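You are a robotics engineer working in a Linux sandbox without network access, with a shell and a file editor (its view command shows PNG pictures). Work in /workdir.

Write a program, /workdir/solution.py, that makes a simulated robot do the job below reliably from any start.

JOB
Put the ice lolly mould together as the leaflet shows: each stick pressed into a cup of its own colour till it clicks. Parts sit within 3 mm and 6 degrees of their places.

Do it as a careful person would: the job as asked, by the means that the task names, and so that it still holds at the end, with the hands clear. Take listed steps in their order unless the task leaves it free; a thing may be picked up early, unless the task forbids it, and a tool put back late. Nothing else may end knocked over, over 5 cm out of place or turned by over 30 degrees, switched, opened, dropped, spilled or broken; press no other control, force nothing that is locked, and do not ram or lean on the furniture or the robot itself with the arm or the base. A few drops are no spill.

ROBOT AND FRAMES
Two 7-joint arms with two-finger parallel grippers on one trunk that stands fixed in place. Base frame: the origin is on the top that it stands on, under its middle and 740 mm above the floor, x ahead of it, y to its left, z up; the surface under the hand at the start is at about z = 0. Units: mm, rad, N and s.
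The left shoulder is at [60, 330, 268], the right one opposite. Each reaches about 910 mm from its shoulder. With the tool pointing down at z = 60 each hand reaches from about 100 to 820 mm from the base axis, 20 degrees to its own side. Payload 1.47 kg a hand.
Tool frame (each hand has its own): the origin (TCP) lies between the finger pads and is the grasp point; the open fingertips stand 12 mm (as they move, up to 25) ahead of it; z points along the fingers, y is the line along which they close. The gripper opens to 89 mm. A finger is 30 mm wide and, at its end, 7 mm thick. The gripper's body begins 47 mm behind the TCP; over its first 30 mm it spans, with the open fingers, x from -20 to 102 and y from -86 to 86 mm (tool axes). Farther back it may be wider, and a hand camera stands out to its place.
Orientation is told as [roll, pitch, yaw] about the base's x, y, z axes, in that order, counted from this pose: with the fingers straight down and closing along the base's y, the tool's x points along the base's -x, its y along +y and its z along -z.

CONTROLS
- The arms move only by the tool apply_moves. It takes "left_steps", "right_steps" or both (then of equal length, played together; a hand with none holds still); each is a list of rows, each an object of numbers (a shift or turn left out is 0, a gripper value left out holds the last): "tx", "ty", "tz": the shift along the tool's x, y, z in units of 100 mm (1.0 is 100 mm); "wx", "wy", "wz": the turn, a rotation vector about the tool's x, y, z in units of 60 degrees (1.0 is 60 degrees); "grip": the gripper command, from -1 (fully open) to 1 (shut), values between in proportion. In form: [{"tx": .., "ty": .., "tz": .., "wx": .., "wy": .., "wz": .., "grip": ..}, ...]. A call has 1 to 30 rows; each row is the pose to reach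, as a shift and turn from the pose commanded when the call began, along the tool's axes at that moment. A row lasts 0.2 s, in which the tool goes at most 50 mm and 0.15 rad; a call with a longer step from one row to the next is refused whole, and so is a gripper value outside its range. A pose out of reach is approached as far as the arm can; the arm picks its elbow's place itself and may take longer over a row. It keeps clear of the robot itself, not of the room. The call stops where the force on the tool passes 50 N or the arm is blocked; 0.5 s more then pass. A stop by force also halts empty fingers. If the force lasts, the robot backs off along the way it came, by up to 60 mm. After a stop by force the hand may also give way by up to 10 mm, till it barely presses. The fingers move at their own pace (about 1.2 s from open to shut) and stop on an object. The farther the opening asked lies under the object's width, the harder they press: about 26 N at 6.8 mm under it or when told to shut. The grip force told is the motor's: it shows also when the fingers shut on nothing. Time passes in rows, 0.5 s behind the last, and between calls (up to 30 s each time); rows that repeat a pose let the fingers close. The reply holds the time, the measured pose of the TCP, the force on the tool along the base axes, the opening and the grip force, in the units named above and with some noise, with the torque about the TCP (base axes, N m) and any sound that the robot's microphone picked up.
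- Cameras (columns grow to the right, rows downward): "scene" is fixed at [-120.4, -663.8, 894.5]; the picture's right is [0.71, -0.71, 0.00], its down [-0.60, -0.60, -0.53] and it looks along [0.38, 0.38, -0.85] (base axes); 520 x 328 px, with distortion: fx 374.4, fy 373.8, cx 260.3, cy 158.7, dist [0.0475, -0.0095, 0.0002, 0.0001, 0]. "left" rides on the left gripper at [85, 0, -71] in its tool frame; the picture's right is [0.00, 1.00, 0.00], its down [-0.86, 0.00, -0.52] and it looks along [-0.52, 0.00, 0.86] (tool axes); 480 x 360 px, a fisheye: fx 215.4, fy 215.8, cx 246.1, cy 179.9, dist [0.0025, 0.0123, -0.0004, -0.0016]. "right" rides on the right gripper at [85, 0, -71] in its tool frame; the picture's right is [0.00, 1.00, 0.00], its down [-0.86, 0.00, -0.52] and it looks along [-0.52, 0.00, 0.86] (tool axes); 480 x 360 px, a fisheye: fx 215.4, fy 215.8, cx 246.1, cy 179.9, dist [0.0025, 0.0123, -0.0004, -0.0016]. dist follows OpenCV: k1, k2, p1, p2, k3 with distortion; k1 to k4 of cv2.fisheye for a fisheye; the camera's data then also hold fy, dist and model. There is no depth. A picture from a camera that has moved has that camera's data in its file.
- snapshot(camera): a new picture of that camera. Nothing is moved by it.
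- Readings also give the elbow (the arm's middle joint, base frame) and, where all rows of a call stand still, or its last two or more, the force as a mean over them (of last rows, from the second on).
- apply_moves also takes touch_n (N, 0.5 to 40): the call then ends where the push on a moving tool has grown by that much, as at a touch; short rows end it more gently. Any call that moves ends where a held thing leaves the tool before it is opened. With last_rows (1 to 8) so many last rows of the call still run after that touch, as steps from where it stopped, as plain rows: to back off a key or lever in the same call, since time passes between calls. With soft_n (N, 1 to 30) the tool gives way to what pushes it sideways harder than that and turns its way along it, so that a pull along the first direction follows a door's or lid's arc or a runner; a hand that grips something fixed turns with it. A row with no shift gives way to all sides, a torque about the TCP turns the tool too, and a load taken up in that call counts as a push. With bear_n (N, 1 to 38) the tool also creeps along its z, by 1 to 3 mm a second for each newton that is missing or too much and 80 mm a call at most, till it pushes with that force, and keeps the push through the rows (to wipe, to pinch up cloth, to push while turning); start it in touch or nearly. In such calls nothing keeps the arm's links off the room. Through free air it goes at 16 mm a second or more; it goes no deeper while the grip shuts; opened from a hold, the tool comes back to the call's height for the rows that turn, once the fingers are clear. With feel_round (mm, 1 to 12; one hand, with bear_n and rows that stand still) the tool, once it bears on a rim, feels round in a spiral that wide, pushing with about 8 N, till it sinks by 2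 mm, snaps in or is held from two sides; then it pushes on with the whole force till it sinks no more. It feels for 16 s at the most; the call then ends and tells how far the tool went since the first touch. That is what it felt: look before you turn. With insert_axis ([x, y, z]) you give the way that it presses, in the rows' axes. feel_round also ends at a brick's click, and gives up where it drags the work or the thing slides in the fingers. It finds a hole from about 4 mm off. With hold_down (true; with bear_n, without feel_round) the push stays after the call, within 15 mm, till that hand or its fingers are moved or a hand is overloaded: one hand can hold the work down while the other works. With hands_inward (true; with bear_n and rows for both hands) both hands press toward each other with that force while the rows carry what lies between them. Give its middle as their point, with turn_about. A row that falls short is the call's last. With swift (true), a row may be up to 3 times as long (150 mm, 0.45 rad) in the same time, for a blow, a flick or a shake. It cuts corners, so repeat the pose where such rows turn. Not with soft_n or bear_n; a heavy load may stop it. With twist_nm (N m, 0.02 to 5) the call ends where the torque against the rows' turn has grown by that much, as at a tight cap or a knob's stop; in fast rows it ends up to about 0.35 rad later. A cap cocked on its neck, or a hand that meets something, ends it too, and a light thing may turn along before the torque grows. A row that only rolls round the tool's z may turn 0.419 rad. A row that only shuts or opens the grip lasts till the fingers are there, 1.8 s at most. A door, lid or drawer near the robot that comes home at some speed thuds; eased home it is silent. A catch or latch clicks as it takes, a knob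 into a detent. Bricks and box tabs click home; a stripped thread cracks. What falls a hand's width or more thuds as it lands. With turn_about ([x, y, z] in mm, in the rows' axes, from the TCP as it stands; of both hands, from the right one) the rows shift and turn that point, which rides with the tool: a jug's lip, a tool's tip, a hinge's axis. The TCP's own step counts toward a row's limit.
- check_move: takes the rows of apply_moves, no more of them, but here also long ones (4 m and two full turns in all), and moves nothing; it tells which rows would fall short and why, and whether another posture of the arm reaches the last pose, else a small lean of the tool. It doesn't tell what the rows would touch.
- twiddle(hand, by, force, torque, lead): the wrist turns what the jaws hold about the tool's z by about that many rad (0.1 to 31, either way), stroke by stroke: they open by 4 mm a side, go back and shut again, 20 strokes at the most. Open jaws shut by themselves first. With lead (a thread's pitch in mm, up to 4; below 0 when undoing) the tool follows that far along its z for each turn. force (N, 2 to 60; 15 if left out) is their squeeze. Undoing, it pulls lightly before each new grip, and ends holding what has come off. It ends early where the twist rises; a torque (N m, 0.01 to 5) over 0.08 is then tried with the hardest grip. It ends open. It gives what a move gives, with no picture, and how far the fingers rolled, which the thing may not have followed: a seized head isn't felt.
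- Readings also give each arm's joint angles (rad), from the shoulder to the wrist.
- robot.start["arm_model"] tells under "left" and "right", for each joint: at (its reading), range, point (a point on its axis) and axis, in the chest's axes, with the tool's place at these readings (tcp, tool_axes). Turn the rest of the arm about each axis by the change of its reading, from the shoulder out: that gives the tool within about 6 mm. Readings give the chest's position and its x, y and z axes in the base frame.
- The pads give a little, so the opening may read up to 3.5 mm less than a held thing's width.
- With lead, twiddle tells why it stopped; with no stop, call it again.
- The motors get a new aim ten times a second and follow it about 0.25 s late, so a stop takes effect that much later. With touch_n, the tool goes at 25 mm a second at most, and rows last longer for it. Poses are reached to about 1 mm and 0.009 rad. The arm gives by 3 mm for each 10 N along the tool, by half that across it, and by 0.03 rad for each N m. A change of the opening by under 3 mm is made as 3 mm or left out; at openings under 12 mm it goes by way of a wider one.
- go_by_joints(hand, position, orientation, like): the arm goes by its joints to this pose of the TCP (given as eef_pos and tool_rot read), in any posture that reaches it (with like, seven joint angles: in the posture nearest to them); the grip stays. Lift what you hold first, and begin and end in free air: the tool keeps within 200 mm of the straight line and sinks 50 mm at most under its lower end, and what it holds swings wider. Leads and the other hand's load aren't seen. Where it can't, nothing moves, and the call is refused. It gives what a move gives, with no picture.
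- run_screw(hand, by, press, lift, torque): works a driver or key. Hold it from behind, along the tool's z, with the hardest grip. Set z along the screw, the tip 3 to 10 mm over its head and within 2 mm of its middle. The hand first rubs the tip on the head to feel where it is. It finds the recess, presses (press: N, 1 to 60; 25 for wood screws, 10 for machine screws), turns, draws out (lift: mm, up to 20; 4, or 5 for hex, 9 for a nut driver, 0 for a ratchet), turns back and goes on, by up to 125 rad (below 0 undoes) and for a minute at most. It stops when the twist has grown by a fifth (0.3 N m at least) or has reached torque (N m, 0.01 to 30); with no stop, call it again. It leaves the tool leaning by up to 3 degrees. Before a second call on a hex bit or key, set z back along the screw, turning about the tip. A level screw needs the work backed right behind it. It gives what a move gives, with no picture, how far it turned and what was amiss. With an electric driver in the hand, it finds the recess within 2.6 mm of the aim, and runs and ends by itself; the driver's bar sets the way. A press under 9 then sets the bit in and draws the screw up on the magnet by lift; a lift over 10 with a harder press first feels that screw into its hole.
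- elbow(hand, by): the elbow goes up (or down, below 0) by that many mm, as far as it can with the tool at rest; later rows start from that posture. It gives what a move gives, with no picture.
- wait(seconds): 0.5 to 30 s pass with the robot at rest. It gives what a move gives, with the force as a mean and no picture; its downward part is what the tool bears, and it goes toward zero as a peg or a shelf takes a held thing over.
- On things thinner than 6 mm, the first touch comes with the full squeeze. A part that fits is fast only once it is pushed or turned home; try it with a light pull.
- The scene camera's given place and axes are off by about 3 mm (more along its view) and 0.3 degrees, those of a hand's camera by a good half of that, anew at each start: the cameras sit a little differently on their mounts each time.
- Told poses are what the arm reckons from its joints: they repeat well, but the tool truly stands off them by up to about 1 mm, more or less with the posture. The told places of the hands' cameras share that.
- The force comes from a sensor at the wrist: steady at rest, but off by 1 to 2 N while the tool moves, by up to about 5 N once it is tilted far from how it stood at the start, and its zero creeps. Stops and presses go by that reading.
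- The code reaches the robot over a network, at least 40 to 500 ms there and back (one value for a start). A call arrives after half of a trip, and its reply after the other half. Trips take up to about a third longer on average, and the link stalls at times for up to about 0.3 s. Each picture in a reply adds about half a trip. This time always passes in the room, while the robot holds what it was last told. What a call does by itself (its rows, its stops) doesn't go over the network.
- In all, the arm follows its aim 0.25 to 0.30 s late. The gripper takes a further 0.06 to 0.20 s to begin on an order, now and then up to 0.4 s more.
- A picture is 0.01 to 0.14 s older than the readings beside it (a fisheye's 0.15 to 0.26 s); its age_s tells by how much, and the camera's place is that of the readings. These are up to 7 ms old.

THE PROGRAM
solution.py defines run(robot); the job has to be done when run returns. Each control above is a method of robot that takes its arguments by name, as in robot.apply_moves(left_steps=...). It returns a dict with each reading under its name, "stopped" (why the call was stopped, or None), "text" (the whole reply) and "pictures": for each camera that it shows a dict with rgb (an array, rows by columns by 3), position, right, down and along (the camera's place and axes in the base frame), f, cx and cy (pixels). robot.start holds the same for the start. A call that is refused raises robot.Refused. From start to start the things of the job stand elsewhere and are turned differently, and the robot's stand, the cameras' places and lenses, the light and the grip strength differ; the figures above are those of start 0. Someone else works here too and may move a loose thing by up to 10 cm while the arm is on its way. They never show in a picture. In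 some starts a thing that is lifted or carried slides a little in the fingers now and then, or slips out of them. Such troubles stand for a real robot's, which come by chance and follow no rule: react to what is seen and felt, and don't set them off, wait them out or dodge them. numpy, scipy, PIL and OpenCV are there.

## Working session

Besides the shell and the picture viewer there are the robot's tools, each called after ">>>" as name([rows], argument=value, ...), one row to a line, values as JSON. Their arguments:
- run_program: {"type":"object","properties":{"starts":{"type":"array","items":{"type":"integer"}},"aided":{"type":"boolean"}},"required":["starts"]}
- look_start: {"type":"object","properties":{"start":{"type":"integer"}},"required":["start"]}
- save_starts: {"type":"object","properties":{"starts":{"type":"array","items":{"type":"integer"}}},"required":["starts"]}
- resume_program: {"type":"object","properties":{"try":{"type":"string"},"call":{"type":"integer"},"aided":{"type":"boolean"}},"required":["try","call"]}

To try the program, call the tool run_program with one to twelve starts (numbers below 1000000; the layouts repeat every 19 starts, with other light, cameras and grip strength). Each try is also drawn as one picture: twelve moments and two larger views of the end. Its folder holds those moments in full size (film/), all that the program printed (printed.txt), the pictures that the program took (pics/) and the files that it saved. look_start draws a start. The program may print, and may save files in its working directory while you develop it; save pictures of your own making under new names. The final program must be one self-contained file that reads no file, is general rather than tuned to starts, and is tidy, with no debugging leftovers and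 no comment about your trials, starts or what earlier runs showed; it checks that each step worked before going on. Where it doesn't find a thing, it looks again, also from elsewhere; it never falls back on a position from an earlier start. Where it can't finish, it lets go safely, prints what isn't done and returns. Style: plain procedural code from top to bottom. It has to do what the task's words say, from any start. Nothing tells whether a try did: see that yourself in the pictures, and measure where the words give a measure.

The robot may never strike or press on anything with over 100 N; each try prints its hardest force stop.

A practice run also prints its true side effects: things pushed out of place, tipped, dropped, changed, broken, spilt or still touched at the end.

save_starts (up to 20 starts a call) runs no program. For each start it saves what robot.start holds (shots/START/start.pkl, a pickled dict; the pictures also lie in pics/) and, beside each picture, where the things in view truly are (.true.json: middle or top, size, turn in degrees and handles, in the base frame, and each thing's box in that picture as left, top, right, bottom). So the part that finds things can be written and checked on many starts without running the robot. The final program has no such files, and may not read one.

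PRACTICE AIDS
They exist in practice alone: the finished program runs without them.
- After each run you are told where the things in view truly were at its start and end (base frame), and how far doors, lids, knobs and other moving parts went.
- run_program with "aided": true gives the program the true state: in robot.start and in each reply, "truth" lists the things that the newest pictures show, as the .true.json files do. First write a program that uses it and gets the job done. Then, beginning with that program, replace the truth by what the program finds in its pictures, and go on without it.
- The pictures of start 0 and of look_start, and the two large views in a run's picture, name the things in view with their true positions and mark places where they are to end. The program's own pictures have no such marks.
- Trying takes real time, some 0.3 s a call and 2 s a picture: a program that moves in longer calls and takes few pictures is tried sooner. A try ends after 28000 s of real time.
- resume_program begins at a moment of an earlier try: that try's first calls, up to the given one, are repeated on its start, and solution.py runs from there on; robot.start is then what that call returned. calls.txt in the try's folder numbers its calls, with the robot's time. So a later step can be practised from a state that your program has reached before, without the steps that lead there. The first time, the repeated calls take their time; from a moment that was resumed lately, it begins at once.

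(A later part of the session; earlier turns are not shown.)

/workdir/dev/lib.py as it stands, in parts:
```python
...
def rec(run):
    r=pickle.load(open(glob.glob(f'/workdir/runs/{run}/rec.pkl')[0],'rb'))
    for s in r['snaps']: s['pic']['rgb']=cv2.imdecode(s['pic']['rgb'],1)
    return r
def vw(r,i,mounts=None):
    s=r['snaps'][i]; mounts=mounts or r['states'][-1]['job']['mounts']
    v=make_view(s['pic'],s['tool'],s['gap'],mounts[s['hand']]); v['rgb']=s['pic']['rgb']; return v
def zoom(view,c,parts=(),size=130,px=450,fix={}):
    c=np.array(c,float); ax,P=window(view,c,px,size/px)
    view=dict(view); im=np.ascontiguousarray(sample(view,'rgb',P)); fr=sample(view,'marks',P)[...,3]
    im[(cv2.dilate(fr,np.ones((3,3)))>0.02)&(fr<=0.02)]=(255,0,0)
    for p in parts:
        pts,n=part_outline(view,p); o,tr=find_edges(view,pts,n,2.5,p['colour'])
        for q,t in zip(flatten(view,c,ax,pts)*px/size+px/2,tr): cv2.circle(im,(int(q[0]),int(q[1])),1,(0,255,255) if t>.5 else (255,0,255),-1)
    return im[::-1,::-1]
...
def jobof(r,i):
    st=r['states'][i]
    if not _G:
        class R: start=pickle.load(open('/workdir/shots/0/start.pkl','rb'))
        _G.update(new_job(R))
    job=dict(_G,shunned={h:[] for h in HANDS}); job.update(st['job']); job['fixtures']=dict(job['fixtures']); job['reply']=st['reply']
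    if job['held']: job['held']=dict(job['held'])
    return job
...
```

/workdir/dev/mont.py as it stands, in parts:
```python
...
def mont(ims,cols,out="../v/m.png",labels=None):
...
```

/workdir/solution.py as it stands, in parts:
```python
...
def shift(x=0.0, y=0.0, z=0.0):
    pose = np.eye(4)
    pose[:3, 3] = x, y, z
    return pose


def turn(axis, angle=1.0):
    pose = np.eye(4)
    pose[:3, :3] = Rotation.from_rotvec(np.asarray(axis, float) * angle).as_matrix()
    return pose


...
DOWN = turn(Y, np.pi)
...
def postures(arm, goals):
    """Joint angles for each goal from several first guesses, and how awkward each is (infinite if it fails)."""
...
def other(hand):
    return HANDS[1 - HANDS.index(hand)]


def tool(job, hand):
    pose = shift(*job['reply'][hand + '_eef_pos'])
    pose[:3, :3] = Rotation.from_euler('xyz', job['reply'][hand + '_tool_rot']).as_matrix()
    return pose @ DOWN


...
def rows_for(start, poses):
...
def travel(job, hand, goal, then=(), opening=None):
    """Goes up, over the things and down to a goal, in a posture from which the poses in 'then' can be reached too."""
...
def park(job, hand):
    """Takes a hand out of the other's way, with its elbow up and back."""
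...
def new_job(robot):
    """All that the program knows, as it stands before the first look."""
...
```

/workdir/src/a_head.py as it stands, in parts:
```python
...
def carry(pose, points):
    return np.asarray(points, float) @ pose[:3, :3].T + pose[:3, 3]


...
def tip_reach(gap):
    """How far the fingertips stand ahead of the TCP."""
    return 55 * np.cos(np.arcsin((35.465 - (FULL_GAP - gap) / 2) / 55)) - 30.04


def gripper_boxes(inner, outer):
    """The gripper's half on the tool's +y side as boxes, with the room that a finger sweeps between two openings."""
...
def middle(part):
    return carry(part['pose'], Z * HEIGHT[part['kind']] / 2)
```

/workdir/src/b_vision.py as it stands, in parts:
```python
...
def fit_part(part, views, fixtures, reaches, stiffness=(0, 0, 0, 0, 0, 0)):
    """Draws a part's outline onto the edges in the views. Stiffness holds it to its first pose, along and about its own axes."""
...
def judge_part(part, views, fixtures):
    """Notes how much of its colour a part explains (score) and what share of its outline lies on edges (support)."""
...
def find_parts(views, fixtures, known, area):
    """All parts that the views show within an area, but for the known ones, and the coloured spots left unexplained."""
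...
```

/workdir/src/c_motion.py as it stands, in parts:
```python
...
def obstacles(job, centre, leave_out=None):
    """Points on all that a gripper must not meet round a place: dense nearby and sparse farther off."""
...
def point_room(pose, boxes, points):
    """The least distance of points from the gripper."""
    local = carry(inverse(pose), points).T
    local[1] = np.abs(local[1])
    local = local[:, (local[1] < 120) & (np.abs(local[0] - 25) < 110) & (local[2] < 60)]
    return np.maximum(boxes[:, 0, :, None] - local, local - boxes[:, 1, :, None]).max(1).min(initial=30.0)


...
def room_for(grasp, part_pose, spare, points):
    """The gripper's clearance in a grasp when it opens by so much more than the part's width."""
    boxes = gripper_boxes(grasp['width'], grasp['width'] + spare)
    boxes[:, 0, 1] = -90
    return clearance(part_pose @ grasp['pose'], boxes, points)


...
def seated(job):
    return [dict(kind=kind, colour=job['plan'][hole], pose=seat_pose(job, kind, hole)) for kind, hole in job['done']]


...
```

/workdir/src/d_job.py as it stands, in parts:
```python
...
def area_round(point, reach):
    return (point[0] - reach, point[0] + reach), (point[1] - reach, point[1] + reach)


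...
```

```bash
cd /workdir && awk '$1>370' runs/013_start4/log.txt | cut -c1-260 | grep -v ' off \[' | head -90
```

```text
 384.2 c257   look_closely -> right [318.0, -536.0, 53.0] views 2 P52 loose 4  S33
 384.2 c257 fill -> MOVED
 384.2 c257 fill stick 2 purple S34
 395.4 c263   look_closely -> right [314.0, -463.0, 54.0] views 2 P54 loose 5 pu-stick[314.0, -462.0, 53.0] t0 y92 sup0.80 sc708 ERR[0.6, -0.3, -1.7] dt0 dy-1 S35
 395.4 c263   pick_up right cost 1.8 w8 z[0.0, 0.0, -1.0] tip[0.0, 0.0, 57.0] spare 22 skew 0
 395.4 c264     check: right hand would fall short: row 5, 6, 7, 8, 9, 10 (row 5: joint 2, 7 at its end (1 is at the shoulder); short by 4.0 mm and 0.14 rad; another posture of the arm reaches the last pose)
 395.4 c265     check: right hand would fall short: row 5, 6, 7, 8, 9, 10, 11 (row 5: joint 2, 7 at its end (1 is at the shoulder); short by 4.0 mm and 0.14 rad; another posture of the arm reaches the last pose)
 413.4 c275     see_held -> right pu-stick[313.0, -461.0, 143.0] t1 y92 sup0.72 sc31 ERR[-0.2, 0.6, -0.6] dt1 dy-0 w8 z[0.0, 0.0, -1.0] tip[-0.3, -0.2, 56.4] gap 8.2 P56 S36
 418.5 c278   see_held -> right pu-stick[279.0, -257.0, 136.0] t0 y-139 sup0.79 sc16 ERR[-0.1, -0.2, -1.9] dt-1 dy-1 w8 z[0.0, 0.0, -1.0] tip[-0.4, -0.3, 56.9] gap 8.2 P57 S37
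 422.2 c281   sound: None snap [([279.4, -258.4, 113.3], [-0.5, -1.7, 11.0])]
 430.1 c285   press_stick -> seated rack [305.0, -193.7] y-139.3 ERR[0.0, 0.3] -0.3
 430.1 c285 fill -> seated
 430.1 c285 fill stick 1 orange S38
 440.8 c291   look_closely -> right [317.0, -534.0, 53.0] views 2 P59 loose 3  S39
 440.8 c291 fill -> MOVED
 440.8 c291 fill stick 1 orange S40
 444.6 c294   go_by_joints ['right'] [410.0, -640.0, 290.0] like [-0.7, -0.0, -0.0, 1.9, 0.0, 1.3, -0.2] q [-0.7, -0.0, -0.0, 1.9, 0.0, 1.3, -0.2]
 458.9 c299   press_home -> None rack [305.0, -193.7] y-139.3 ERR[0.0, 0.3] -0.3
 468.5 c302   go_by_joints ['left'] [250.0, 470.0, 280.0] like [-0.7, -0.9, 0.0, 2.6, 0.0, 1.4, -1.7] q [-0.6, -0.9, -0.0, 2.6, -0.0, 1.4, -1.7]
 479.6 c308   look_closely -> right [267.0, -421.0, 23.0] views 2 P61 loose 4 or-stick[267.0, -420.0, 25.0] t112 y20 sup0.86 sc1401 ERR[0.3, 0.5, -0.8] dt1 dy0 S41
 479.6 c308   pick_up right cost 19.7 w9 z[-0.0, -1.0, 0.0] tip[-6.0, 5.0, 48.5] spare 14 skew 0
 479.6 c309     check: right hand would fall short: row 6, 7, 8, 9, 10, 11 (row 6: joint 2, 7 at its end (1 is at the shoulder); short by 5.0 mm and 0.122 rad; another posture of the arm reaches the last pose)
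 479.6 c310     check: right hand would fall short: row 6, 7, 8, 9, 10, 11, 12 (row 6: joint 2, 7 at its end (1 is at the shoulder); short by 8.0 mm and 0.209 rad; another posture of the arm reaches the last pose)
 490.7 c316     stop: stopped in row 10 (right hand): the force on the tool changed by as mu  [([266.9, -437.2, 50.8], [0.4, -0.1, 0.9])]
 498.6 c321     see_held -> right or-stick[268.0, -421.0, 115.0] t111 y20 sup0.67 sc61 ERR[-0.3, -0.6, -0.9] dt0 dy-0 w9 z[-0.0, -1.0, -0.0] tip[-5.6, 5.3, 48.1] gap 9.2 P63 S42
 498.6 c321   hand_over w24.5 z[0.0, -0.0, -1.0] tip[0.0, -6.0, 68.0] S43
 513.0 c328     see_held -> right or-stick[285.0, 45.0, 215.0] t65 y145 sup0.61 sc52 ERR[-0.6, 1.3, 0.5] dt1 dy0 w9 z[-0.0, -1.0, -0.01] tip[-6.8, 4.5, 47.7] gap 9.2 P65 S44
 521.2 c336     see_held -> left or-stick[285.0, 45.0, 214.0] t65 y145 sup0.68 sc59 ERR[-0.2, -0.0, 0.2] dt1 dy-0 w24.5 z[-0.01, 0.0, -1.0] tip[-0.1, -5.4, 69.0] gap 24.1 P67 S45
 525.5 c339     go_by_joints ['right'] [410.0, -640.0, 290.0] like [-0.7, -0.0, 0.0, 1.9, 0.0, 1.3, 2.4] q [-0.6, -0.0, -0.2, 1.9, -0.0, 1.3, 2.4]
 537.7 c342   see_held -> left or-stick[327.0, -218.0, 136.0] t0 y41 sup0.81 sc22 ERR[0.6, 0.7, -0.7] dt-1 dy-0 w24.5 z[-0.01, 0.0, -1.0] tip[-0.3, -5.4, 69.8] gap 24.1 P68 S46
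 541.2 c345   sound: None snap [([330.2, -221.8, 126.7], [-0.5, 1.1, 5.2])]
 549.1 c349   press_stick -> seated rack [305.6, -192.8] y-139.2 ERR[0.6, 1.2] -0.2
 549.1 c349 fill -> seated
 549.1 c349 fill stick 3 purple S47
 561.6 c357   look_closely -> right [233.0, -467.0, 54.0] views 2 P70 loose 3 pu-stick[233.0, -466.0, 54.0] t1 y93 sup0.92 sc728 ERR[0.2, 0.1, -0.9] dt1 dy-0 S48
 561.6 c357   pick_up right cost 1.8 w8 z[0.0, 0.0, -1.0] tip[0.0, 0.0, 57.0] spare 22 skew 0
 575.3 c366     see_held -> right pu-stick[233.0, -466.0, 143.0] t1 y92 sup0.75 sc32 ERR[0.1, -0.2, -0.6] dt1 dy0 w8 z[0.0, 0.0, -1.0] tip[-0.3, -0.1, 56.7] gap 8.2 P72 S49
 580.4 c369   see_held -> right pu-stick[333.0, -129.0, 139.0] t0 y-139 sup0.66 sc14 ERR[0.6, 0.1, -0.7] dt0 dy-0 w8 z[0.0, 0.0, -1.0] tip[-0.4, -0.3, 56.7] gap 8.2 P73 S50
 583.5 c372   sound: None snap [([331.1, -127.8, 113.8], [-0.5, -2.2, 11.1])]
 591.9 c376   press_stick -> seated rack [305.1, -193.6] y-139.1 ERR[0.1, 0.4] -0.1
 591.9 c376 fill -> seated
 591.9 c376 fill stick 4 orange S51
 602.0 c382   look_closely -> right [317.0, -534.0, 53.0] views 2 P75 loose 1  S52
 602.0 c382 fill -> MOVED
 602.0 c382 fill stick 5 green S53
 611.9 c388   look_closely -> right [183.0, -548.0, 21.0] views 2 P77 loose 2 gr-stick[183.0, -548.0, 20.0] t115 y-5 sup0.89 sc1642 ERR[-0.1, -0.3, -2.4] dt1 dy-0 S54
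 611.9 c388   pick_up right cost 11.3 w11 z[0.0, -0.97, 0.26] tip[0.0, -8.7, 23.3] spare 22 skew 0
 627.2 c398     see_held -> right gr-stick[183.0, -547.0, 110.0] t114 y-5 sup0.87 sc69 ERR[0.4, 0.9, -1.7] dt0 dy-0 w11 z[-0.0, -0.97, 0.26] tip[0.1, -8.7, 24.4] gap 10.9 P79 S55
 627.2 c398   hand_over w8 z[0.26, 0.0, -0.97] tip[2.6, 0.0, 62.3] S56
 627.2 c399     check: right hand would fall short: row 5, 6, 7, 8, 9 (row 5: the arm would meet the robot's body; short by 77.0 mm and 0.401 rad; another posture of the arm reaches the last pose)
 627.2 c400     check: right hand would fall short: row 7 (row 7: joint 2, 4 at its end (1 is at the shoulder); short by 31.0 mm and 0.209 rad; another posture of the arm reaches the last pose)
 627.2 c401     check: right hand would fall short: row 6, 7, 8, 9, 10, 11, 12 (row 6: the arm would meet the robot's body; short by 21.0 mm and 0.14 rad; another posture of the arm reaches the last pose)
 627.2 c402     check: right hand would fall short: row 9, 10, 11, 12, 13 (row 9: the arm would meet the robot's body; short by 11.0 mm and 0.122 rad; another posture of the arm reaches the last pose)
 632.5 c404     go_by_joints ['right'] [294.0, 29.0, 280.0] like [0.7, -0.7, -0.1, 2.8, 1.0, 0.8, -1.4] q [0.8, -0.5, -0.0, 2.7, 1.2, 0.6, -1.3]
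 641.7 c411     see_held -> right gr-stick[300.0, 56.0, 222.0] t54 y170 sup0.92 sc72 ERR[0.6, 1.2, -1.5] dt-0 dy-0 w11 z[0.01, -0.97, 0.24] tip[0.5, -8.1, 24.5] gap 10.9 P81 S57
 649.6 c419     see_held -> left gr-stick[300.0, 58.0, 222.0] t54 y170 sup0.68 sc54 ERR[0.6, 0.7, -1.2] dt0 dy0 w8 z[-0.25, -0.01, -0.97] tip[-2.7, 1.6, 61.3] gap 8.2 P83 S58
 653.6 c422     go_by_joints ['right'] [410.0, -640.0, 290.0] like [-0.7, -0.0, -0.0, 1.9, 0.0, 1.3, -1.8] q [-0.6, -0.0, -0.1, 1.9, -0.0, 1.3, -1.8]
 655.4 c423   check: left hand would fall short: row 7, 8 (row 7: the arm would meet the other arm; short by 45.0 mm and 0.0 rad; another posture of the arm reaches the last pose)
 655.4 c424   check: left hand would fall short: row 8, 9 (row 8: the arm would meet the other arm; short by 41.0 mm and 0.0 rad; another posture of the arm reaches the last pose)
 655.4 c425   check: left hand would fall short: row 8, 9, 10, 11, 12, 13 (row 8: joint 7 at its end (1 is at the shoulder); short by 6.0 mm and 0.087 rad; another posture of the arm reaches the last pose)
 655.4 c426   check: left hand would fall short: row 8, 9, 10, 11, 12, 13, 14 (row 8: joint 7 at its end (1 is at the shoulder); short by 4.0 mm and 0.07 rad; another posture of the arm reaches the last pose)
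 657.0 c428   go_by_joints ['left'] [298.0, -165.0, 280.0] like [1.1, 0.4, 0.0, 1.9, 0.3, 0.8, -1.5] q [0.7, 0.2, 0.4, 1.7, 0.2, 1.2, -1.4]
 659.6 c429   check: left hand would fall short: row 3, 4 (row 3: the arm would meet the other arm; short by 44.0 mm and 0.0 rad; another posture of the arm reaches the last pose)
 660.9 c431   go_by_joints ['left'] [298.0, -165.0, 280.0] like [1.3, 1.0, -0.5, 1.0, -2.4, -1.3, 1.5] q [-0.1, 0.5, 1.4, 1.7, -0.3, 1.2, -1.1]
 663.7 c432   check: left hand would fall short: row 3, 4 (row 3: the arm would meet the other arm; short by 44.0 mm and 0.0 rad; another posture of the arm reaches the last pose)
 663.7 c432   travel -> FAILED left [239.0, -206.0, 180.0] z[-0.18, -0.18, -0.97]
 663.7 c432   seat_held -> OUT OF REACH
 663.7 c432   hand_over w48 z[0.0, 1.0, -0.0] tip[0.0, 9.0, 51.5] S59
 678.9 c440     see_held -> left gr-stick[295.0, 47.0, 212.0] t47 y169 sup0.75 sc54 ERR[-0.1, 1.2, -0.4] dt1 dy-0 w8 z[-0.26, -0.01, -0.96] tip[-3.1, 1.5, 61.0] gap 8.2 P85 S60
 687.6 c448     see_held -> right gr-stick[294.0, 48.0, 211.0] t47 y169 sup0.87 sc64 ERR[-0.1, 1.9, -0.1] dt1 dy-0 w48 z[-0.01, -1.0, -0.0] tip[-0.7, -8.0, 52.3] gap 47.9 P87 S61
 690.4 c451     go_by_joints ['left'] [250.0, 470.0, 280.0] like [-0.6, -0.9, -0.0, 2.6, -0.0, 1.4, -0.6] q [-0.6, -0.9, -0.0, 2.6, -0.0, 1.4, -0.6]
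 694.5 c451   hand_over w8 z[-0.26, 0.0, -0.97] tip[-1.0, 0.0, 68.1] S62
 702.9 c458     see_held -> right gr-stick[306.0, 44.0, 209.0] t46 y-169 sup0.71 sc59 ERR[-0.4, 0.8, -1.0] dt0 dy0 w48 z[-0.01, -1.0, -0.01] tip[-0.4, -8.3, 52.6] gap 47.9 P89 S63
 711.1 c466     see_held -> left gr-stick[306.0, 45.0, 208.0] t46 y-168 sup0.77 sc66 ERR[-0.1, 1.0, -0.9] dt0 dy1 w8 z[0.26, 0.0, -0.97] tip[1.8, 1.0, 68.4] gap 8.2 P91 S64
 718.1 c471   see_held -> left gr-stick[237.0, -210.0, 136.0] t0 y-139 sup0.82 sc33 ERR[-0.6, 0.6, 0.1] dt0 dy0 w8 z[0.26, 0.0, -0.96] tip[1.8, 1.2, 69.6] gap 8.2 P92 S65
 721.2 c474   sound: None snap [([241.4, -206.9, 125.7], [-0.3, -0.1, 6.6])]
 729.7 c478   press_stick -> seated rack [303.8, -192.1] y-139.2 ERR[-1.2, 0.9] -0.2
 729.7 c478 fill -> seated
 729.7 c478 fill stick 4 orange S66
 744.9 c486   look_closely -> right [334.0, -548.0, 32.0] views 2 P94 loose 0  S67
 744.9 c486 fill -> MOVED
 744.9 c486 fill stick 4 orange S68
 759.9 c493   press_home -> None rack [303.8, -192.1] y-139.2 ERR[-1.2, 0.9] -0.2
 759.9 c493 fill -> NOT FOUND
 759.9 c493 survey 1
 771.7 c505   go_by_joints ['left'] [250.0, 470.0, 280.0] like [-1.0, -0.9, 0.2, 2.6, 0.2, 1.5, 2.3] q [-1.0, -0.9, 0.2, 2.6, 0.2, 1.5, 2.3]
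 787.4 c515   check_seats -> 11 P100 S69
 787.4 c515 survey -> rack [304.6, -193.6] y-139.2 ERR[-0.4, -0.6] -0.2 stand [273.6, -465.9] y-87.3 ERR[0.6, -1.9] -0.3 leaflet [462.0, -272.0] y-85.0 plan [1, 0, 2, 2, 0, 1] loose 1 unsure [] mounts [[-1.3, 0.7, -3.8], [1.1, -0.2, 2.0]]
 787.4 c515 fill stick 4 orange S70
 798.7 c521   look_closely -> right [317.0, -537.0, 50.0] views 2 P102 loose 0  S71
```

```bash
cd /workdir/dev && cat > t30.py <<'E'
from lib import *
r=rec('013_start4')
job=jobof(r,70)
print([(p['kind'],p['colour'],middle(p).round(),p['score'],p['support']) for p in job['loose']])
V=[vw(r,i) for i in (101,102)]
print([t for t in r['snaps'][102]['truth'] if 'orange' in t['name']])
p=job['loose'][0]
ims=[v['rgb'] for v in V]+[zoom(v,middle(p),[p]) for v in V]
for v in V:
    m=v['marks']; ims.append((m[...,:3]*255).astype(np.uint8))
mont(ims,2) if False else None
import inspect; print(inspect.signature(mont))
found,uns=find_parts(V,job['fixtures'],seated(job),area_round(middle(p),140))
print(found,uns)
q=judge_part(fit_part(p,V,job['fixtures'],(3,2)),V,job['fixtures']); print(q['score'],q['support'],q['edges'])
mont(ims)
E
python t30.py; cat mont.py
```

```text
[('stick', 0, array([ 317., -537.,   50.]), np.float32(318.54868), np.float64(0.795180074586479))]
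[{'name': 'orange lolly cup', 'centre': [326.0, -218.0, 46.0], 'size': [50.0, 32.0, 75.0], 'yaw': -139.0, 'tilt': 0, 'foot_top_z': [8.0, 83.0]}, {'name': 'orange lolly cup', 'centre': [284.0, -169.0, 46.0], 'size': [50.0, 32.0, 75.0], 'yaw': -139.0, 'tilt': 0, 'foot_top_z': [8.0, 83.0]}, {'name': 'orange lolly stick', 'centre': [326.0, -218.0, 76.0], 'size': [48.0, 30.0, 85.0], 'yaw': 41.0, 'tilt': 1, 'foot_top_z': [33.0, 119.0]}, {'name': 'orange lolly stick', 'centre': [317.0, -534.0, 55.0], 'size': [48.0, 30.0, 85.0], 'yaw': -87.0, 'tilt': 0, 'foot_top_z': [12.0, 97.0]}]
(ims, cols, out='../v/m.png', labels=None)
[] [(np.int64(0), array([ 316.93774159, -547.06979336,   12.        ]))]
-27.359085 0.5622690951377266 41.326778773757454
import sys,pickle,numpy as np,cv2
def mont(ims,cols,out="../v/m.png",labels=None):
    h=max(i.shape[0] for i in ims); w=max(i.shape[1] for i in ims)
    rows=(len(ims)+cols-1)//cols
    W=np.zeros((rows*h,cols*w,3),np.uint8)
    for k,i in enumerate(ims):
        i=np.ascontiguousarray(i)
        if labels is not None: cv2.putText(i,str(labels[k]),(3,14),cv2.FONT_HERSHEY_SIMPLEX,0.5,(255,0,0),1,cv2.LINE_AA)
        W[(k//cols)*h:(k//cols)*h+i.shape[0],(k%cols)*w:(k%cols)*w+i.shape[1]]=i
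    cv2.imwrite(out,W[...,::-1])Traceback (most recent call last):
  File "/workdir/dev/t30.py", line 16, in <module>
    mont(ims)
    ~~~~^^^^^
TypeError: mont() missing 1 required positional argument: 'cols'
```

```bash
cd /workdir/dev && sed -i 's/^mont(ims)$/mont([ims[i] for i in (0,2,4,1,3,5)],3)/' t30.py && python t30.py >/dev/null
```

```text
(no output)
```

View /workdir/v/m.png

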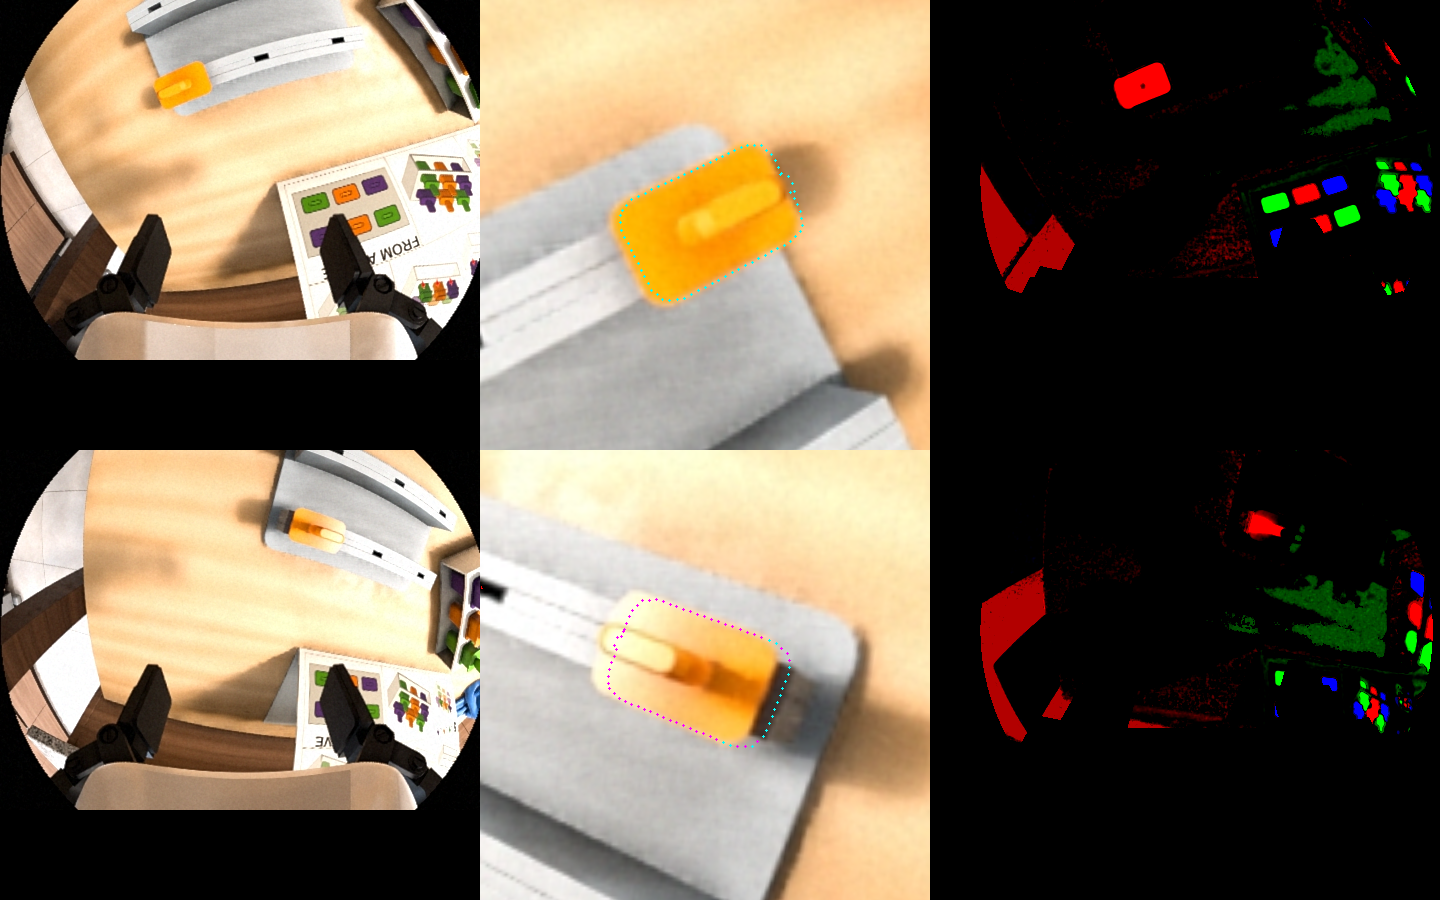

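```bash
cd /workdir && grep -n "BLOCKED\|look_closely" runs/013_start13/log.txt | cut -c1-220 | head -24; cd dev; cat > t31.py <<'E'
from lib import *
import re
r=rec('013_start13')
txt=open('/workdir/runs/013_start13/log.txt').read().split('\n')
i=[k for k,l in enumerate(txt) if 'BLOCKED' in l][0]
l=txt[i-1]; print(l)
S=int(l.split('S')[-1]); P=int(re.search(r' P(\d+)',l).group(1))
job=jobof(r,S)
V=[vw(r,i) for i in (P-1,P)]
p=min(job['loose'],key=lambda p:np.linalg.norm(middle(p)-(299,-347,17)))
mont([v['rgb'] for v in V]+[zoom(v,middle(p),[p],size=220) for v in V],2)
print(p['pose'].round(2)); print(job['fixtures']['rack'].round(2),job['fixtures']['stand'].round(2))
E
python t31.py
```

```text
15:  99.8 c61    look_closely -> left [336.0, -24.0, 45.0] views 2 P13 loose 11 gr-cup[337.0, -25.0, 43.0] t1 y94 sup0.86 sc1132 ERR[0.5, -1.2, -3.0] dt1 dy-0 S2
25: 134.5 c85    look_closely -> left [425.0, 30.0, 12.0] views 2 P18 loose 11 or-cup[407.0, 32.0, 15.0] t82 y120 sup0.76 sc2307 ERR[-0.5, -0.4, 0.9] dt0 dy1 S6
26: 142.6 c91    look_closely -> left [235.0, 38.0, 45.0] views 2 P20 loose 11 or-cup[234.0, 38.0, 42.0] t3 y45 sup0.77 sc1242 ERR[-1.4, -0.2, -3.6] dt3 dy1 S7
36: 179.3 c115   look_closely -> left [240.0, -58.0, 45.0] views 2 P25 loose 10 pu-cup[241.0, -56.0, 46.0] t3 y50 sup0.90 sc1164 ERR[0.0, 0.5, -0.5] dt3 dy-1 S11
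46: 218.9 c140   look_closely -> left [326.0, 119.0, 45.0] views 2 P30 loose 9 pu-cup[326.0, 119.0, 42.0] t1 y94 sup0.73 sc1181 ERR[-0.4, -1.0, -3.6] dt1 dy0 S15
56: 250.7 c164   look_closely -> left [407.0, 32.0, 15.0] views 2 P35 loose 8 or-cup[408.0, 32.0, 13.0] t81 y120 sup0.69 sc1016 ERR[-0.2, 0.2, -0.6] dt-1 dy1 S19
76: 330.6 c215   look_closely -> right [272.0, 115.0, 45.0] views 2 P44 loose 7 gr-cup[274.0, 116.0, 46.0] t1 y111 sup0.93 sc1357 ERR[-0.3, 1.4, -0.1] dt1 dy-0 S26
88: 374.0 c242   look_closely -> right [203.0, -595.0, 16.0] views 2 P49 loose 6 gr-stick[203.0, -595.0, 17.0] t112 y-113 sup0.92 sc1621 ERR[1.4, 0.2, -1.1] dt1 dy0 S30
103: 452.5 c288   look_closely -> right [242.0, -382.0, 54.0] views 2 P58 loose 5 or-stick[242.0, -383.0, 54.0] t0 y90 sup0.84 sc379 ERR[-0.1, 0.3, -1.0] dt0 dy0 S37
113: 494.6 c313   look_closely -> right [323.0, -455.0, 53.0] views 2 P63 loose 4 pu-stick[323.0, -454.0, 54.0] t1 y90 sup0.92 sc763 ERR[0.6, 0.6, -0.8] dt1 dy-0 S41
123: 536.5 c339   look_closely -> right [242.0, -455.0, 54.0] views 2 P68 loose 3 pu-stick[242.0, -455.0, 55.0] t0 y90 sup0.97 sc833 ERR[-0.2, 0.3, -0.4] dt0 dy-0 S45
133: 576.4 c364   look_closely -> right [281.0, -528.0, 25.0] views 2 P73 loose 2 or-stick[281.0, -528.0, 25.0] t111 y3 sup0.87 sc1481 ERR[0.0, 0.3, -1.3] dt0 dy0 S49
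148: 658.2 c410   look_closely -> right [300.0, -345.0, 18.0] views 2 P82 loose 1 gr-stick[300.0, -345.0, 16.0] t111 y180 sup0.73 sc1165 ERR[1.1, 1.1, -1.8] dt-0 dy-0 S56
149: 658.2 c410 fill -> BLOCKED
151: 674.5 c416   look_closely -> right [300.0, -345.0, 16.0] views 2 P84 loose 1 gr-stick[300.0, -345.0, 17.0] t111 y-180 sup0.76 sc1184 ERR[1.2, 1.2, -1.5] dt0 dy0 S58
152: 674.5 c416 fill -> BLOCKED
154: 690.4 c422   look_closely -> right [300.0, -345.0, 17.0] views 2 P86 loose 1 gr-stick[300.0, -345.0, 17.0] t112 y180 sup0.75 sc1180 ERR[0.9, 1.0, -1.3] dt1 dy-0 S60
155: 690.4 c422 fill -> BLOCKED
157: 706.7 c428   look_closely -> right [300.0, -345.0, 17.0] views 2 P88 loose 1 gr-stick[300.0, -345.0, 16.0] t111 y180 sup0.74 sc1185 ERR[1.0, 1.0, -1.7] dt0 dy-0 S62
158: 706.7 c428 fill -> BLOCKED
160: 722.9 c434   look_closely -> right [300.0, -345.0, 16.0] views 2 P90 loose 1 gr-stick[300.0, -345.0, 16.0] t111 y180 sup0.76 sc1169 ERR[0.9, 0.9, -1.6] dt0 dy-0 S64
161: 722.9 c434 fill -> BLOCKED
163: 740.3 c440   look_closely -> right [300.0, -345.0, 16.0] views 2 P92 loose 1 gr-stick[300.0, -345.0, 17.0] t111 y180 sup0.76 sc1188 ERR[1.0, 1.3, -1.3] dt0 dy-0 S66
164: 740.3 c440 fill -> BLOCKED
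 658.2 c410   look_closely -> right [300.0, -345.0, 18.0] views 2 P82 loose 1 gr-stick[300.0, -345.0, 16.0] t111 y180 sup0.73 sc1165 ERR[1.1, 1.1, -1.8] dt-0 dy-0 S56
[[-1.0000e+00  2.0000e-02 -0.0000e+00  3.0018e+02]
 [ 0.0000e+00  3.6000e-01  9.3000e-01 -3.8461e+02]
 [ 2.0000e-02  9.3000e-01 -3.6000e-01  3.1420e+01]
 [ 0.0000e+00  0.0000e+00  0.0000e+00  1.0000e+00]]
[[ 1.0000e-02  1.0000e+00  0.0000e+00  2.8305e+02]
 [-1.0000e+00  1.0000e-02  0.0000e+00 -2.0288e+02]
 [ 0.0000e+00  0.0000e+00  1.0000e+00  0.0000e+00]
 [ 0.0000e+00  0.0000e+00  0.0000e+00  1.0000e+00]] [[   0.      1.      0.    282.14]
 [  -1.      0.      0.   -454.68]
 [   0.      0.      1.      0.  ]
 [   0.      0.      0.      1.  ]]
```

View /workdir/v/m.png

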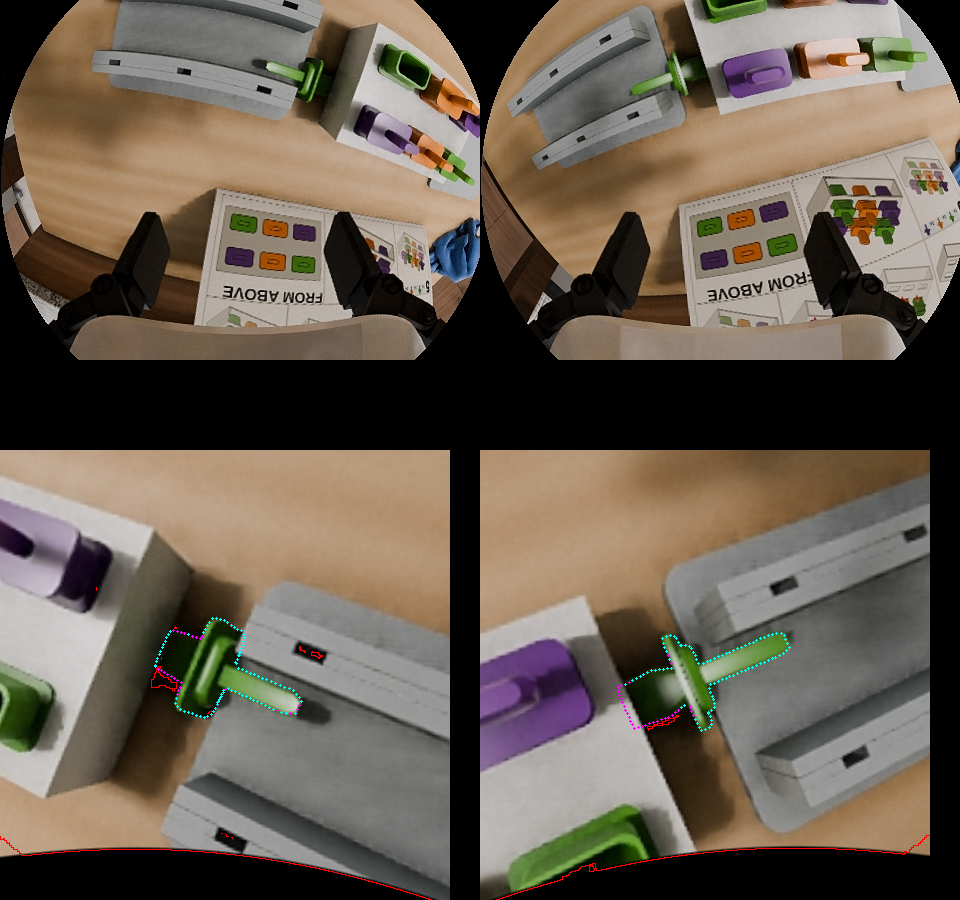

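```bash
cd /workdir/dev; cat > t32.py <<'E'
from lib import *
r=rec('013_start13')
job=jobof(r,56)
p=job['loose'][0]
print(job['done'])
pts=obstacles(job,middle(p),p)
out=[]
for g in job['grasps']['stick']:
    pose=p['pose']@g['pose']
    if -pose[2,2]<0.66: continue
    boxes=gripper_boxes(g['width'],g['width']+9); boxes[:,0,1]=-90
    rise = np.array([pose[2, 0], -abs(pose[2, 1]), pose[2, 2]])
    per=[round(point_room(pose,boxes[i:i+1],pts),1) for i in range(len(boxes))]
    out.append((room_for(g,p['pose'],9,pts),g['width'],pose[:3,2].round(2),pose[:3,0].round(1),carry(pose,tip_reach(g['width'])*Z).round(),per,round(pose[2, 3] + (boxes * rise).min(1).sum(1).min(),1)))
out.sort(key=lambda o:-o[0])
np.set_printoptions(suppress=True)
for o in out[:12]: print(round(o[0],1),*o[1:5],[float(x) for x in o[5]],o[6])
print()
for o in [o for o in out if o[1]==48][:6]: print(round(o[0],1),*o[1:5],[float(x) for x in o[5]],o[6])
E
python t32.py
```

```text
[('cup', 0), ('cup', 1), ('cup', 2), ('cup', 3), ('cup', 4), ('cup', 5), ('stick', 0), ('stick', 1), ('stick', 2), ('stick', 3), ('stick', 4)]
-0.2 48 [-0.02 -0.1  -0.99] [-0.  -1.   0.1] [ 300. -337.    9.] [1.3, 2.5, 3.5, 5.8, 11.4, 12.1, -0.2, 30.0] 6.7
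-0.9 48 [-0.02  0.16 -0.99] [-0.  -1.  -0.2] [ 300. -330.   10.] [-0.9, 5.3, 2.4, 0.9, 6.2, 13.6, 19.8, 15.3] 6.9
-1.4 48 [-0.02  0.16 -0.99] [-0.  -1.  -0.2] [ 300. -329.    5.] [-1.4, 2.1, 3.1, 0.9, 5.9, 9.1, 19.2, 11.3] 1.9
-2.5 48 [-0.02 -0.1  -0.99] [-0.  -1.   0.1] [ 300. -331.    8.] [1.3, 8.1, 6.7, 5.9, 10.8, 10.1, -2.5, 30.0] 6.1
-3.6 48 [-0.02 -0.1  -0.99] [-0.  -1.   0.1] [ 300. -343.   10.] [-3.6, -3.0, -2.0, 0.4, 10.5, 12.7, 5.8, 30.0] 7.4
-3.7 48 [-0.02 -0.1  -0.99] [-0.  -1.   0.1] [ 300. -337.    4.] [-3.7, 2.1, 3.0, 5.5, 10.9, 7.7, -0.2, 30.0] 1.8
-4.0 48 [-0.02 -0.1  -0.99] [-0.  -1.   0.1] [ 300. -343.    5.] [-4.0, -3.5, -2.5, -0.1, 5.5, 9.8, 5.8, 30.0] 2.4
-4.3 48 [-0.02  0.16 -0.99] [-0.  -1.  -0.2] [ 300. -335.    4.] [-3.1, 0.8, -2.1, -4.3, 1.2, 8.3, 23.8, 11.3] 1.0
-5.1 48 [-0.02  0.16 -0.99] [-0.  -1.  -0.2] [ 300. -336.    9.] [-1.6, 0.1, -2.9, -5.1, 5.4, 12.5, 25.2, 14.8] 5.9
-5.6 48 [-0.01  0.41 -0.91] [0.  0.9 0.4] [ 300. -327.    7.] [-0.4, -0.3, -3.2, -5.6, -1.7, 3.5, 26.2, 0.6] 0.1
-5.9 48 [-0.01  0.41 -0.91] [0.  0.9 0.4] [ 300. -329.   12.] [-0.9, 2.0, -4.0, -5.9, 2.8, 6.6, 29.4, 5.6] 4.7
-6.2 48 [-0.02 -0.1  -0.99] [-0.  -1.   0.1] [ 300. -331.    3.] [-2.5, 4.1, 7.4, 5.9, 10.8, 7.1, -6.2, 30.0] 1.1

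-0.2 48 [-0.02 -0.1  -0.99] [-0.  -1.   0.1] [ 300. -337.    9.] [1.3, 2.5, 3.5, 5.8, 11.4, 12.1, -0.2, 30.0] 6.7
-0.9 48 [-0.02  0.16 -0.99] [-0.  -1.  -0.2] [ 300. -330.   10.] [-0.9, 5.3, 2.4, 0.9, 6.2, 13.6, 19.8, 15.3] 6.9
-1.4 48 [-0.02  0.16 -0.99] [-0.  -1.  -0.2] [ 300. -329.    5.] [-1.4, 2.1, 3.1, 0.9, 5.9, 9.1, 19.2, 11.3] 1.9
-2.5 48 [-0.02 -0.1  -0.99] [-0.  -1.   0.1] [ 300. -331.    8.] [1.3, 8.1, 6.7, 5.9, 10.8, 10.1, -2.5, 30.0] 6.1
-3.6 48 [-0.02 -0.1  -0.99] [-0.  -1.   0.1] [ 300. -343.   10.] [-3.6, -3.0, -2.0, 0.4, 10.5, 12.7, 5.8, 30.0] 7.4
-3.7 48 [-0.02 -0.1  -0.99] [-0.  -1.   0.1] [ 300. -337.    4.] [-3.7, 2.1, 3.0, 5.5, 10.9, 7.7, -0.2, 30.0] 1.8
```

```bash
cd /workdir && cat src/[a-d]_*.py > solution.py && cat >> solution.py <<'E'


def run(robot):
    import re
    job = new_job(robot)
    f = open('log.txt', 'w')
    sh = job['arms']['right']['shoulder'] * (1, 1, 0)
    for hand in ('right', 'left'):
        park(job, other(hand))
        for bearing in ((0.0, 0.55) if hand == 'right' else (0.3, 0.65)):
            out = np.array([np.cos(bearing), np.sin(bearing), 0])
            for yaw in np.radians(np.arange(0, 360, 30)):
                # yaw 0: camera (tool +x) points to the shoulder
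                R = turn(Z, bearing + yaw) @ DOWN
                g = shift(*(sh + 330 * out + 280 * Z)) @ R
                J, C = postures(job['arms'][hand], np.array([shift(*(sh + 230 * out + 200 * Z)) @ R]))
                ok = travel(job, hand, g) 
                if not ok:
                    f.write(f'{hand} {bearing} {np.degrees(yaw):.0f} no way\n'); continue
                res = []
                for z in (75, 120, 160, 200, 240, 280):
                    rs = np.arange(320, 100, -10)
                    way = [shift(*(sh + r * out + z * Z)) @ R for r in rs]
                    t = robot.check_move(**{hand + '_steps': rows_for(tool(job, hand), way)})
                    if 'every row is in reach' in t: res.append('ok')
                    else:
                        m = re.search(r'\(row (\d+): ([^;]*);', t['text'])
                        why = m.group(2)
                        res.append(f"{rs[int(m.group(1)) - 1]}{'B' if 'body' in why else 'O' if 'other' in why else 'J' + ''.join(re.findall(r'joint ([0-9, ]+)', why)).replace(' ', '') if 'joint' in why else 'S'}")
                f.write(f"{hand} b{bearing} yaw {np.degrees(yaw):3.0f} " + ' '.join(f'{x:9s}' for x in res) + f" q {np.round(job['reply'][hand + '_joint angles'], 1).tolist()}\n"); f.flush()
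E
```

```text
(no output)
```

>>> run_program(starts=[4], aided=true)

```text
start 4: the program ran to its end; ended at 163 s after 406 calls; force stops 0; side effects: none; picture: runs/014_start4/film.png
truly, at the start (base frame, mm): lolly rack middle [295.0, -194.0, 30.0], turned -138.0 degrees; purple lolly cup middle [242.0, -27.0, 46.0], turned -90.0 degrees; orange lolly cup middle [380.0, -3.0, 38.0], turned -108.0 degrees; green lolly cup middle [209.0, 114.0, 46.0], turned -2.0 degrees; green lolly cup middle [306.0, -3.0, 46.0], turned -72.0 degrees; orange lolly cup middle [242.0, 45.0, 46.0], turned -90.0 degrees; purple lolly cup middle [322.0, 117.0, 46.0], turned -90.0 degrees; purple lolly stick middle [313.0, -462.0, 55.0], turned -87.0 degrees; orange lolly stick middle [267.0, -420.0, 26.0], turned 20.0 degrees; green lolly stick middle [183.0, -548.0, 22.0], turned -5.0 degrees; green lolly stick middle [359.0, -369.0, 22.0], turned 157.0 degrees; orange lolly stick middle [317.0, -534.0, 55.0], turned -87.0 degrees; purple lolly stick middle [233.0, -466.0, 55.0], turned -87.0 degrees; lolly mould leaflet middle [560.0, -263.0, 133.0], turned -88.0 degrees; lolly cup board middle [282.0, 45.0, 4.0], turned -90.0 degrees; lolly stick board middle [273.0, -464.0, 28.0], turned -87.0 degrees
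truly, at the end (base frame, mm): lolly rack middle [295.0, -194.0, 30.0], turned -138.0 degrees; purple lolly cup middle [242.0, -27.0, 46.0], turned -90.0 degrees; orange lolly cup middle [380.0, -3.0, 38.0], turned -108.0 degrees; green lolly cup middle [209.0, 114.0, 46.0], turned -2.0 degrees; green lolly cup middle [306.0, -3.0, 46.0], turned -72.0 degrees; orange lolly cup middle [242.0, 45.0, 46.0], turned -90.0 degrees; purple lolly cup middle [322.0, 117.0, 46.0], turned -90.0 degrees; purple lolly stick middle [313.0, -462.0, 55.0], turned -87.0 degrees; orange lolly stick middle [267.0, -420.0, 26.0], turned 20.0 degrees; green lolly stick middle [183.0, -548.0, 22.0], turned -5.0 degrees; green lolly stick middle [359.0, -369.0, 22.0], turned 157.0 degrees; orange lolly stick middle [317.0, -534.0, 55.0], turned -87.0 degrees; purple lolly stick middle [233.0, -466.0, 55.0], turned -87.0 degrees; lolly cup board middle [282.0, 45.0, 4.0], turned -90.0 degrees; lolly mould leaflet middle [560.0, -263.0, 133.0], turned -88.0 degrees; lolly stick board middle [273.0, -464.0, 28.0], turned -87.0 degrees
```

```bash
cd /workdir && echo "z:                  75        120       160       200       240       280"; cut -c1-130 runs/014_start4/log.txt | sed 's/ q .*\[\(.*\)\]/ \1/; s/, / /g'
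```

```text
z:                  75        120       160       200       240       280
right b0.0 yaw   0 190B      170B      160B      180B      140B      ok        -0.8 -0.6 0.6 2.4 0.3 1.4 2.8
right b0.0 yaw  30 180J4,7   150B      150B      150B      130B      ok        -0.6 -0.6 0.5 2.4 0.3 1.3 2.3
right b0.0 yaw  60 150J2,4   130B      120B      120B      120B      110B      -0.5 -0.6 0.4 2.4 0.2 1.3 1.9
right b0.0 yaw  90 150J4     150B      140B      140B      130B      120B      -0.4 -0.5 0.3 2.4 0.2 1.3 1.4
right b0.0 yaw 120 150J2,4   130B      120B      130B      130B      110B      -0.3 -0.5 0.2 2.4 0.1 1.3 0.9
right b0.0 yaw 150 150J2,4   120B      110B      110B      ok        ok        -0.2 -0.5 0.1 2.4 0.1 1.3 0.5
right b0.0 yaw 180 150J2,4   120B      120B      120B      ok        ok        -0.1 -0.5 0.0 2.4 0.0 1.3 -0.0
right b0.0 yaw 210 150J2,4   120B      120B      120B      ok        ok        0.1 -0.5 -0.0 2.4 -0.0 1.3 -0.5
right b0.0 yaw 240 150J2,4   130B      120B      130B      120B      110B      0.1 -0.5 -0.1 2.4 -0.1 1.3 -1.0
right b0.0 yaw 270 150J4     150B      140B      150B      140B      120B      0.2 -0.5 -0.2 2.4 -0.1 1.3 -1.5
right b0.0 yaw 300 150J2,4   130B      120B      140B      130B      120B      0.3 -0.5 -0.3 2.4 -0.1 1.3 -2.0
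right b0.0 yaw 330 150J2,4   150B      140B      140B      110B      ok        0.5 -0.6 -0.4 2.4 -0.2 1.3 -2.4
right b0.55 yaw   0 170B      170B      170B      170B      150B      ok        0.9 -0.5 -0.2 2.4 -0.1 1.3 -3.0
right b0.55 yaw  30 150J2,4   130B      140B      150B      130B      ok        1.7 -0.9 -0.8 2.3 -0.6 1.5 -3.1
right b0.55 yaw  60 320J2,7   320J2,7   120J2,7   140B      130B      120B      2.4 -1.6 -0.8 2.2 -1.1 2.2 -3.1
right b0.55 yaw  90 150J2,4   150B      140B      160B      130B      130B      1.3 -0.6 -0.6 2.3 -0.3 1.4 1.9
right b0.55 yaw 120 150J2,4   130B      120B      140B      130B      120B      1.4 -0.7 -0.7 2.3 -0.4 1.4 1.5
right b0.55 yaw 150 150J2,4   120B      120B      120B      ok        ok        1.6 -0.8 -0.8 2.3 -0.5 1.4 1.0
right b0.55 yaw 180 150J2,4   120B      130B      120B      ok        ok        1.7 -0.9 -0.8 2.3 -0.6 1.5 0.6
right b0.55 yaw 210 150J2,4   120B      110B      120B      ok        ok        1.8 -1.0 -0.9 2.3 -0.7 1.6 0.1
right b0.55 yaw 240 150J2,4   130B      120B      120B      130B      110B      1.9 -1.1 -0.9 2.3 -0.7 1.7 -0.3
right b0.55 yaw 270 150J2,4   150B      140B      160B      130B      130B      2.0 -1.2 -0.9 2.3 -0.8 1.7 -0.8
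right b0.55 yaw 300 150J2,4   130B      120B      130B      120B      120B      2.1 -1.3 -0.9 2.3 -0.9 1.8 -1.2
right b0.55 yaw 330 150J2,4   150B      150B      140B      110B      ok        2.2 -1.4 -0.9 2.3 -0.9 1.9 -1.7
left b0.3 yaw   0 170B      160O      190O      190O      190O      210O      0.7 0.8 0.7 0.9 -0.4 1.6 -1.6
left b0.3 yaw  30 150O      150O      150O      160O      160O      160O      0.8 0.7 0.6 0.9 -0.4 1.6 -1.1
left b0.3 yaw  60 150O      150O      170O      190O      190O      180O      0.8 0.7 0.5 1.0 -0.3 1.5 -0.6
left b0.3 yaw  90 150O      150O      160O      170O      160O      180O      0.8 0.7 0.4 0.9 -0.3 1.6 -0.1
left b0.3 yaw 120 150O      150O      150O      150O      150O      150O      0.9 0.7 0.3 0.9 -0.2 1.6 0.4
left b0.3 yaw 150 140O      150O      150O      150O      160O      160O      0.9 0.7 0.3 1.0 -0.2 1.5 0.9
left b0.3 yaw 180 140O      150O      150O      150O      160O      160O      1.0 0.7 0.2 0.9 -0.1 1.5 1.4
left b0.3 yaw 210 140O      140O      150O      160O      160O      160O      1.0 0.7 0.1 0.9 -0.1 1.5 1.9
left b0.3 yaw 240 140O      140O      170O      190O      190O      180O      1.1 0.7 0.0 0.9 -0.0 1.5 2.4
left b0.3 yaw 270 180O      170O      160O      170O      160O      180O      1.1 0.7 -0.1 0.9 0.0 1.5 2.9
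left b0.3 yaw 300 290B      270B      250B      220J7     240J7     280J7     1.6 1.1 -1.5 0.9 1.2 1.9 3.1
left b0.3 yaw 330 140O      160O      210O      210O      210O      210O      1.5 0.9 -1.0 0.9 0.7 1.6 -2.6
left b0.65 yaw   0 170B      180B      230O      230O      230O      230O      2.2 0.6 -1.5 1.6 0.6 1.5 -1.9
left b0.65 yaw  30 160O      180B      170B      180B      170O      180O      2.2 0.7 -1.6 1.6 0.7 1.5 -1.4
left b0.65 yaw  60 170O      180B      190B      210B      210B      200O      2.2 0.8 -1.6 1.6 0.8 1.6 -0.9
left b0.65 yaw  90 170O      180O      190O      210B      210B      200B      2.2 0.9 -1.7 1.6 0.9 1.6 -0.4
left b0.65 yaw 120 160O      170O      170O      170O      170B      160B      2.1 1.0 -1.7 1.6 0.9 1.7 0.1
left b0.65 yaw 150 160O      170O      180O      180O      180O      170O      2.1 1.0 -1.8 1.6 1.0 1.7 0.5
left b0.65 yaw 180 160O      170O      180O      180O      180O      170O      2.1 1.1 -1.8 1.6 1.1 1.8 1.0
left b0.65 yaw 210 160O      170O      170O      170O      170O      170O      2.1 1.1 -1.9 1.6 1.1 1.8 1.5
left b0.65 yaw 240 170O      170O      190O      210O      210O      200O      2.1 1.1 -1.9 1.6 1.1 1.8 2.1
left b0.65 yaw 270 180O      180O      200O      210O      210O      200O      2.1 1.2 -1.9 1.6 1.1 1.9 2.6
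left b0.65 yaw 300 160O      170O      170O      170O      170O      170O      2.0 0.3 -1.1 1.7 0.3 1.3 -2.7
left b0.65 yaw 330 160O      180O      220O      230O      230O      210O      2.1 0.4 -1.2 1.7 0.4 1.3 -2.2
```

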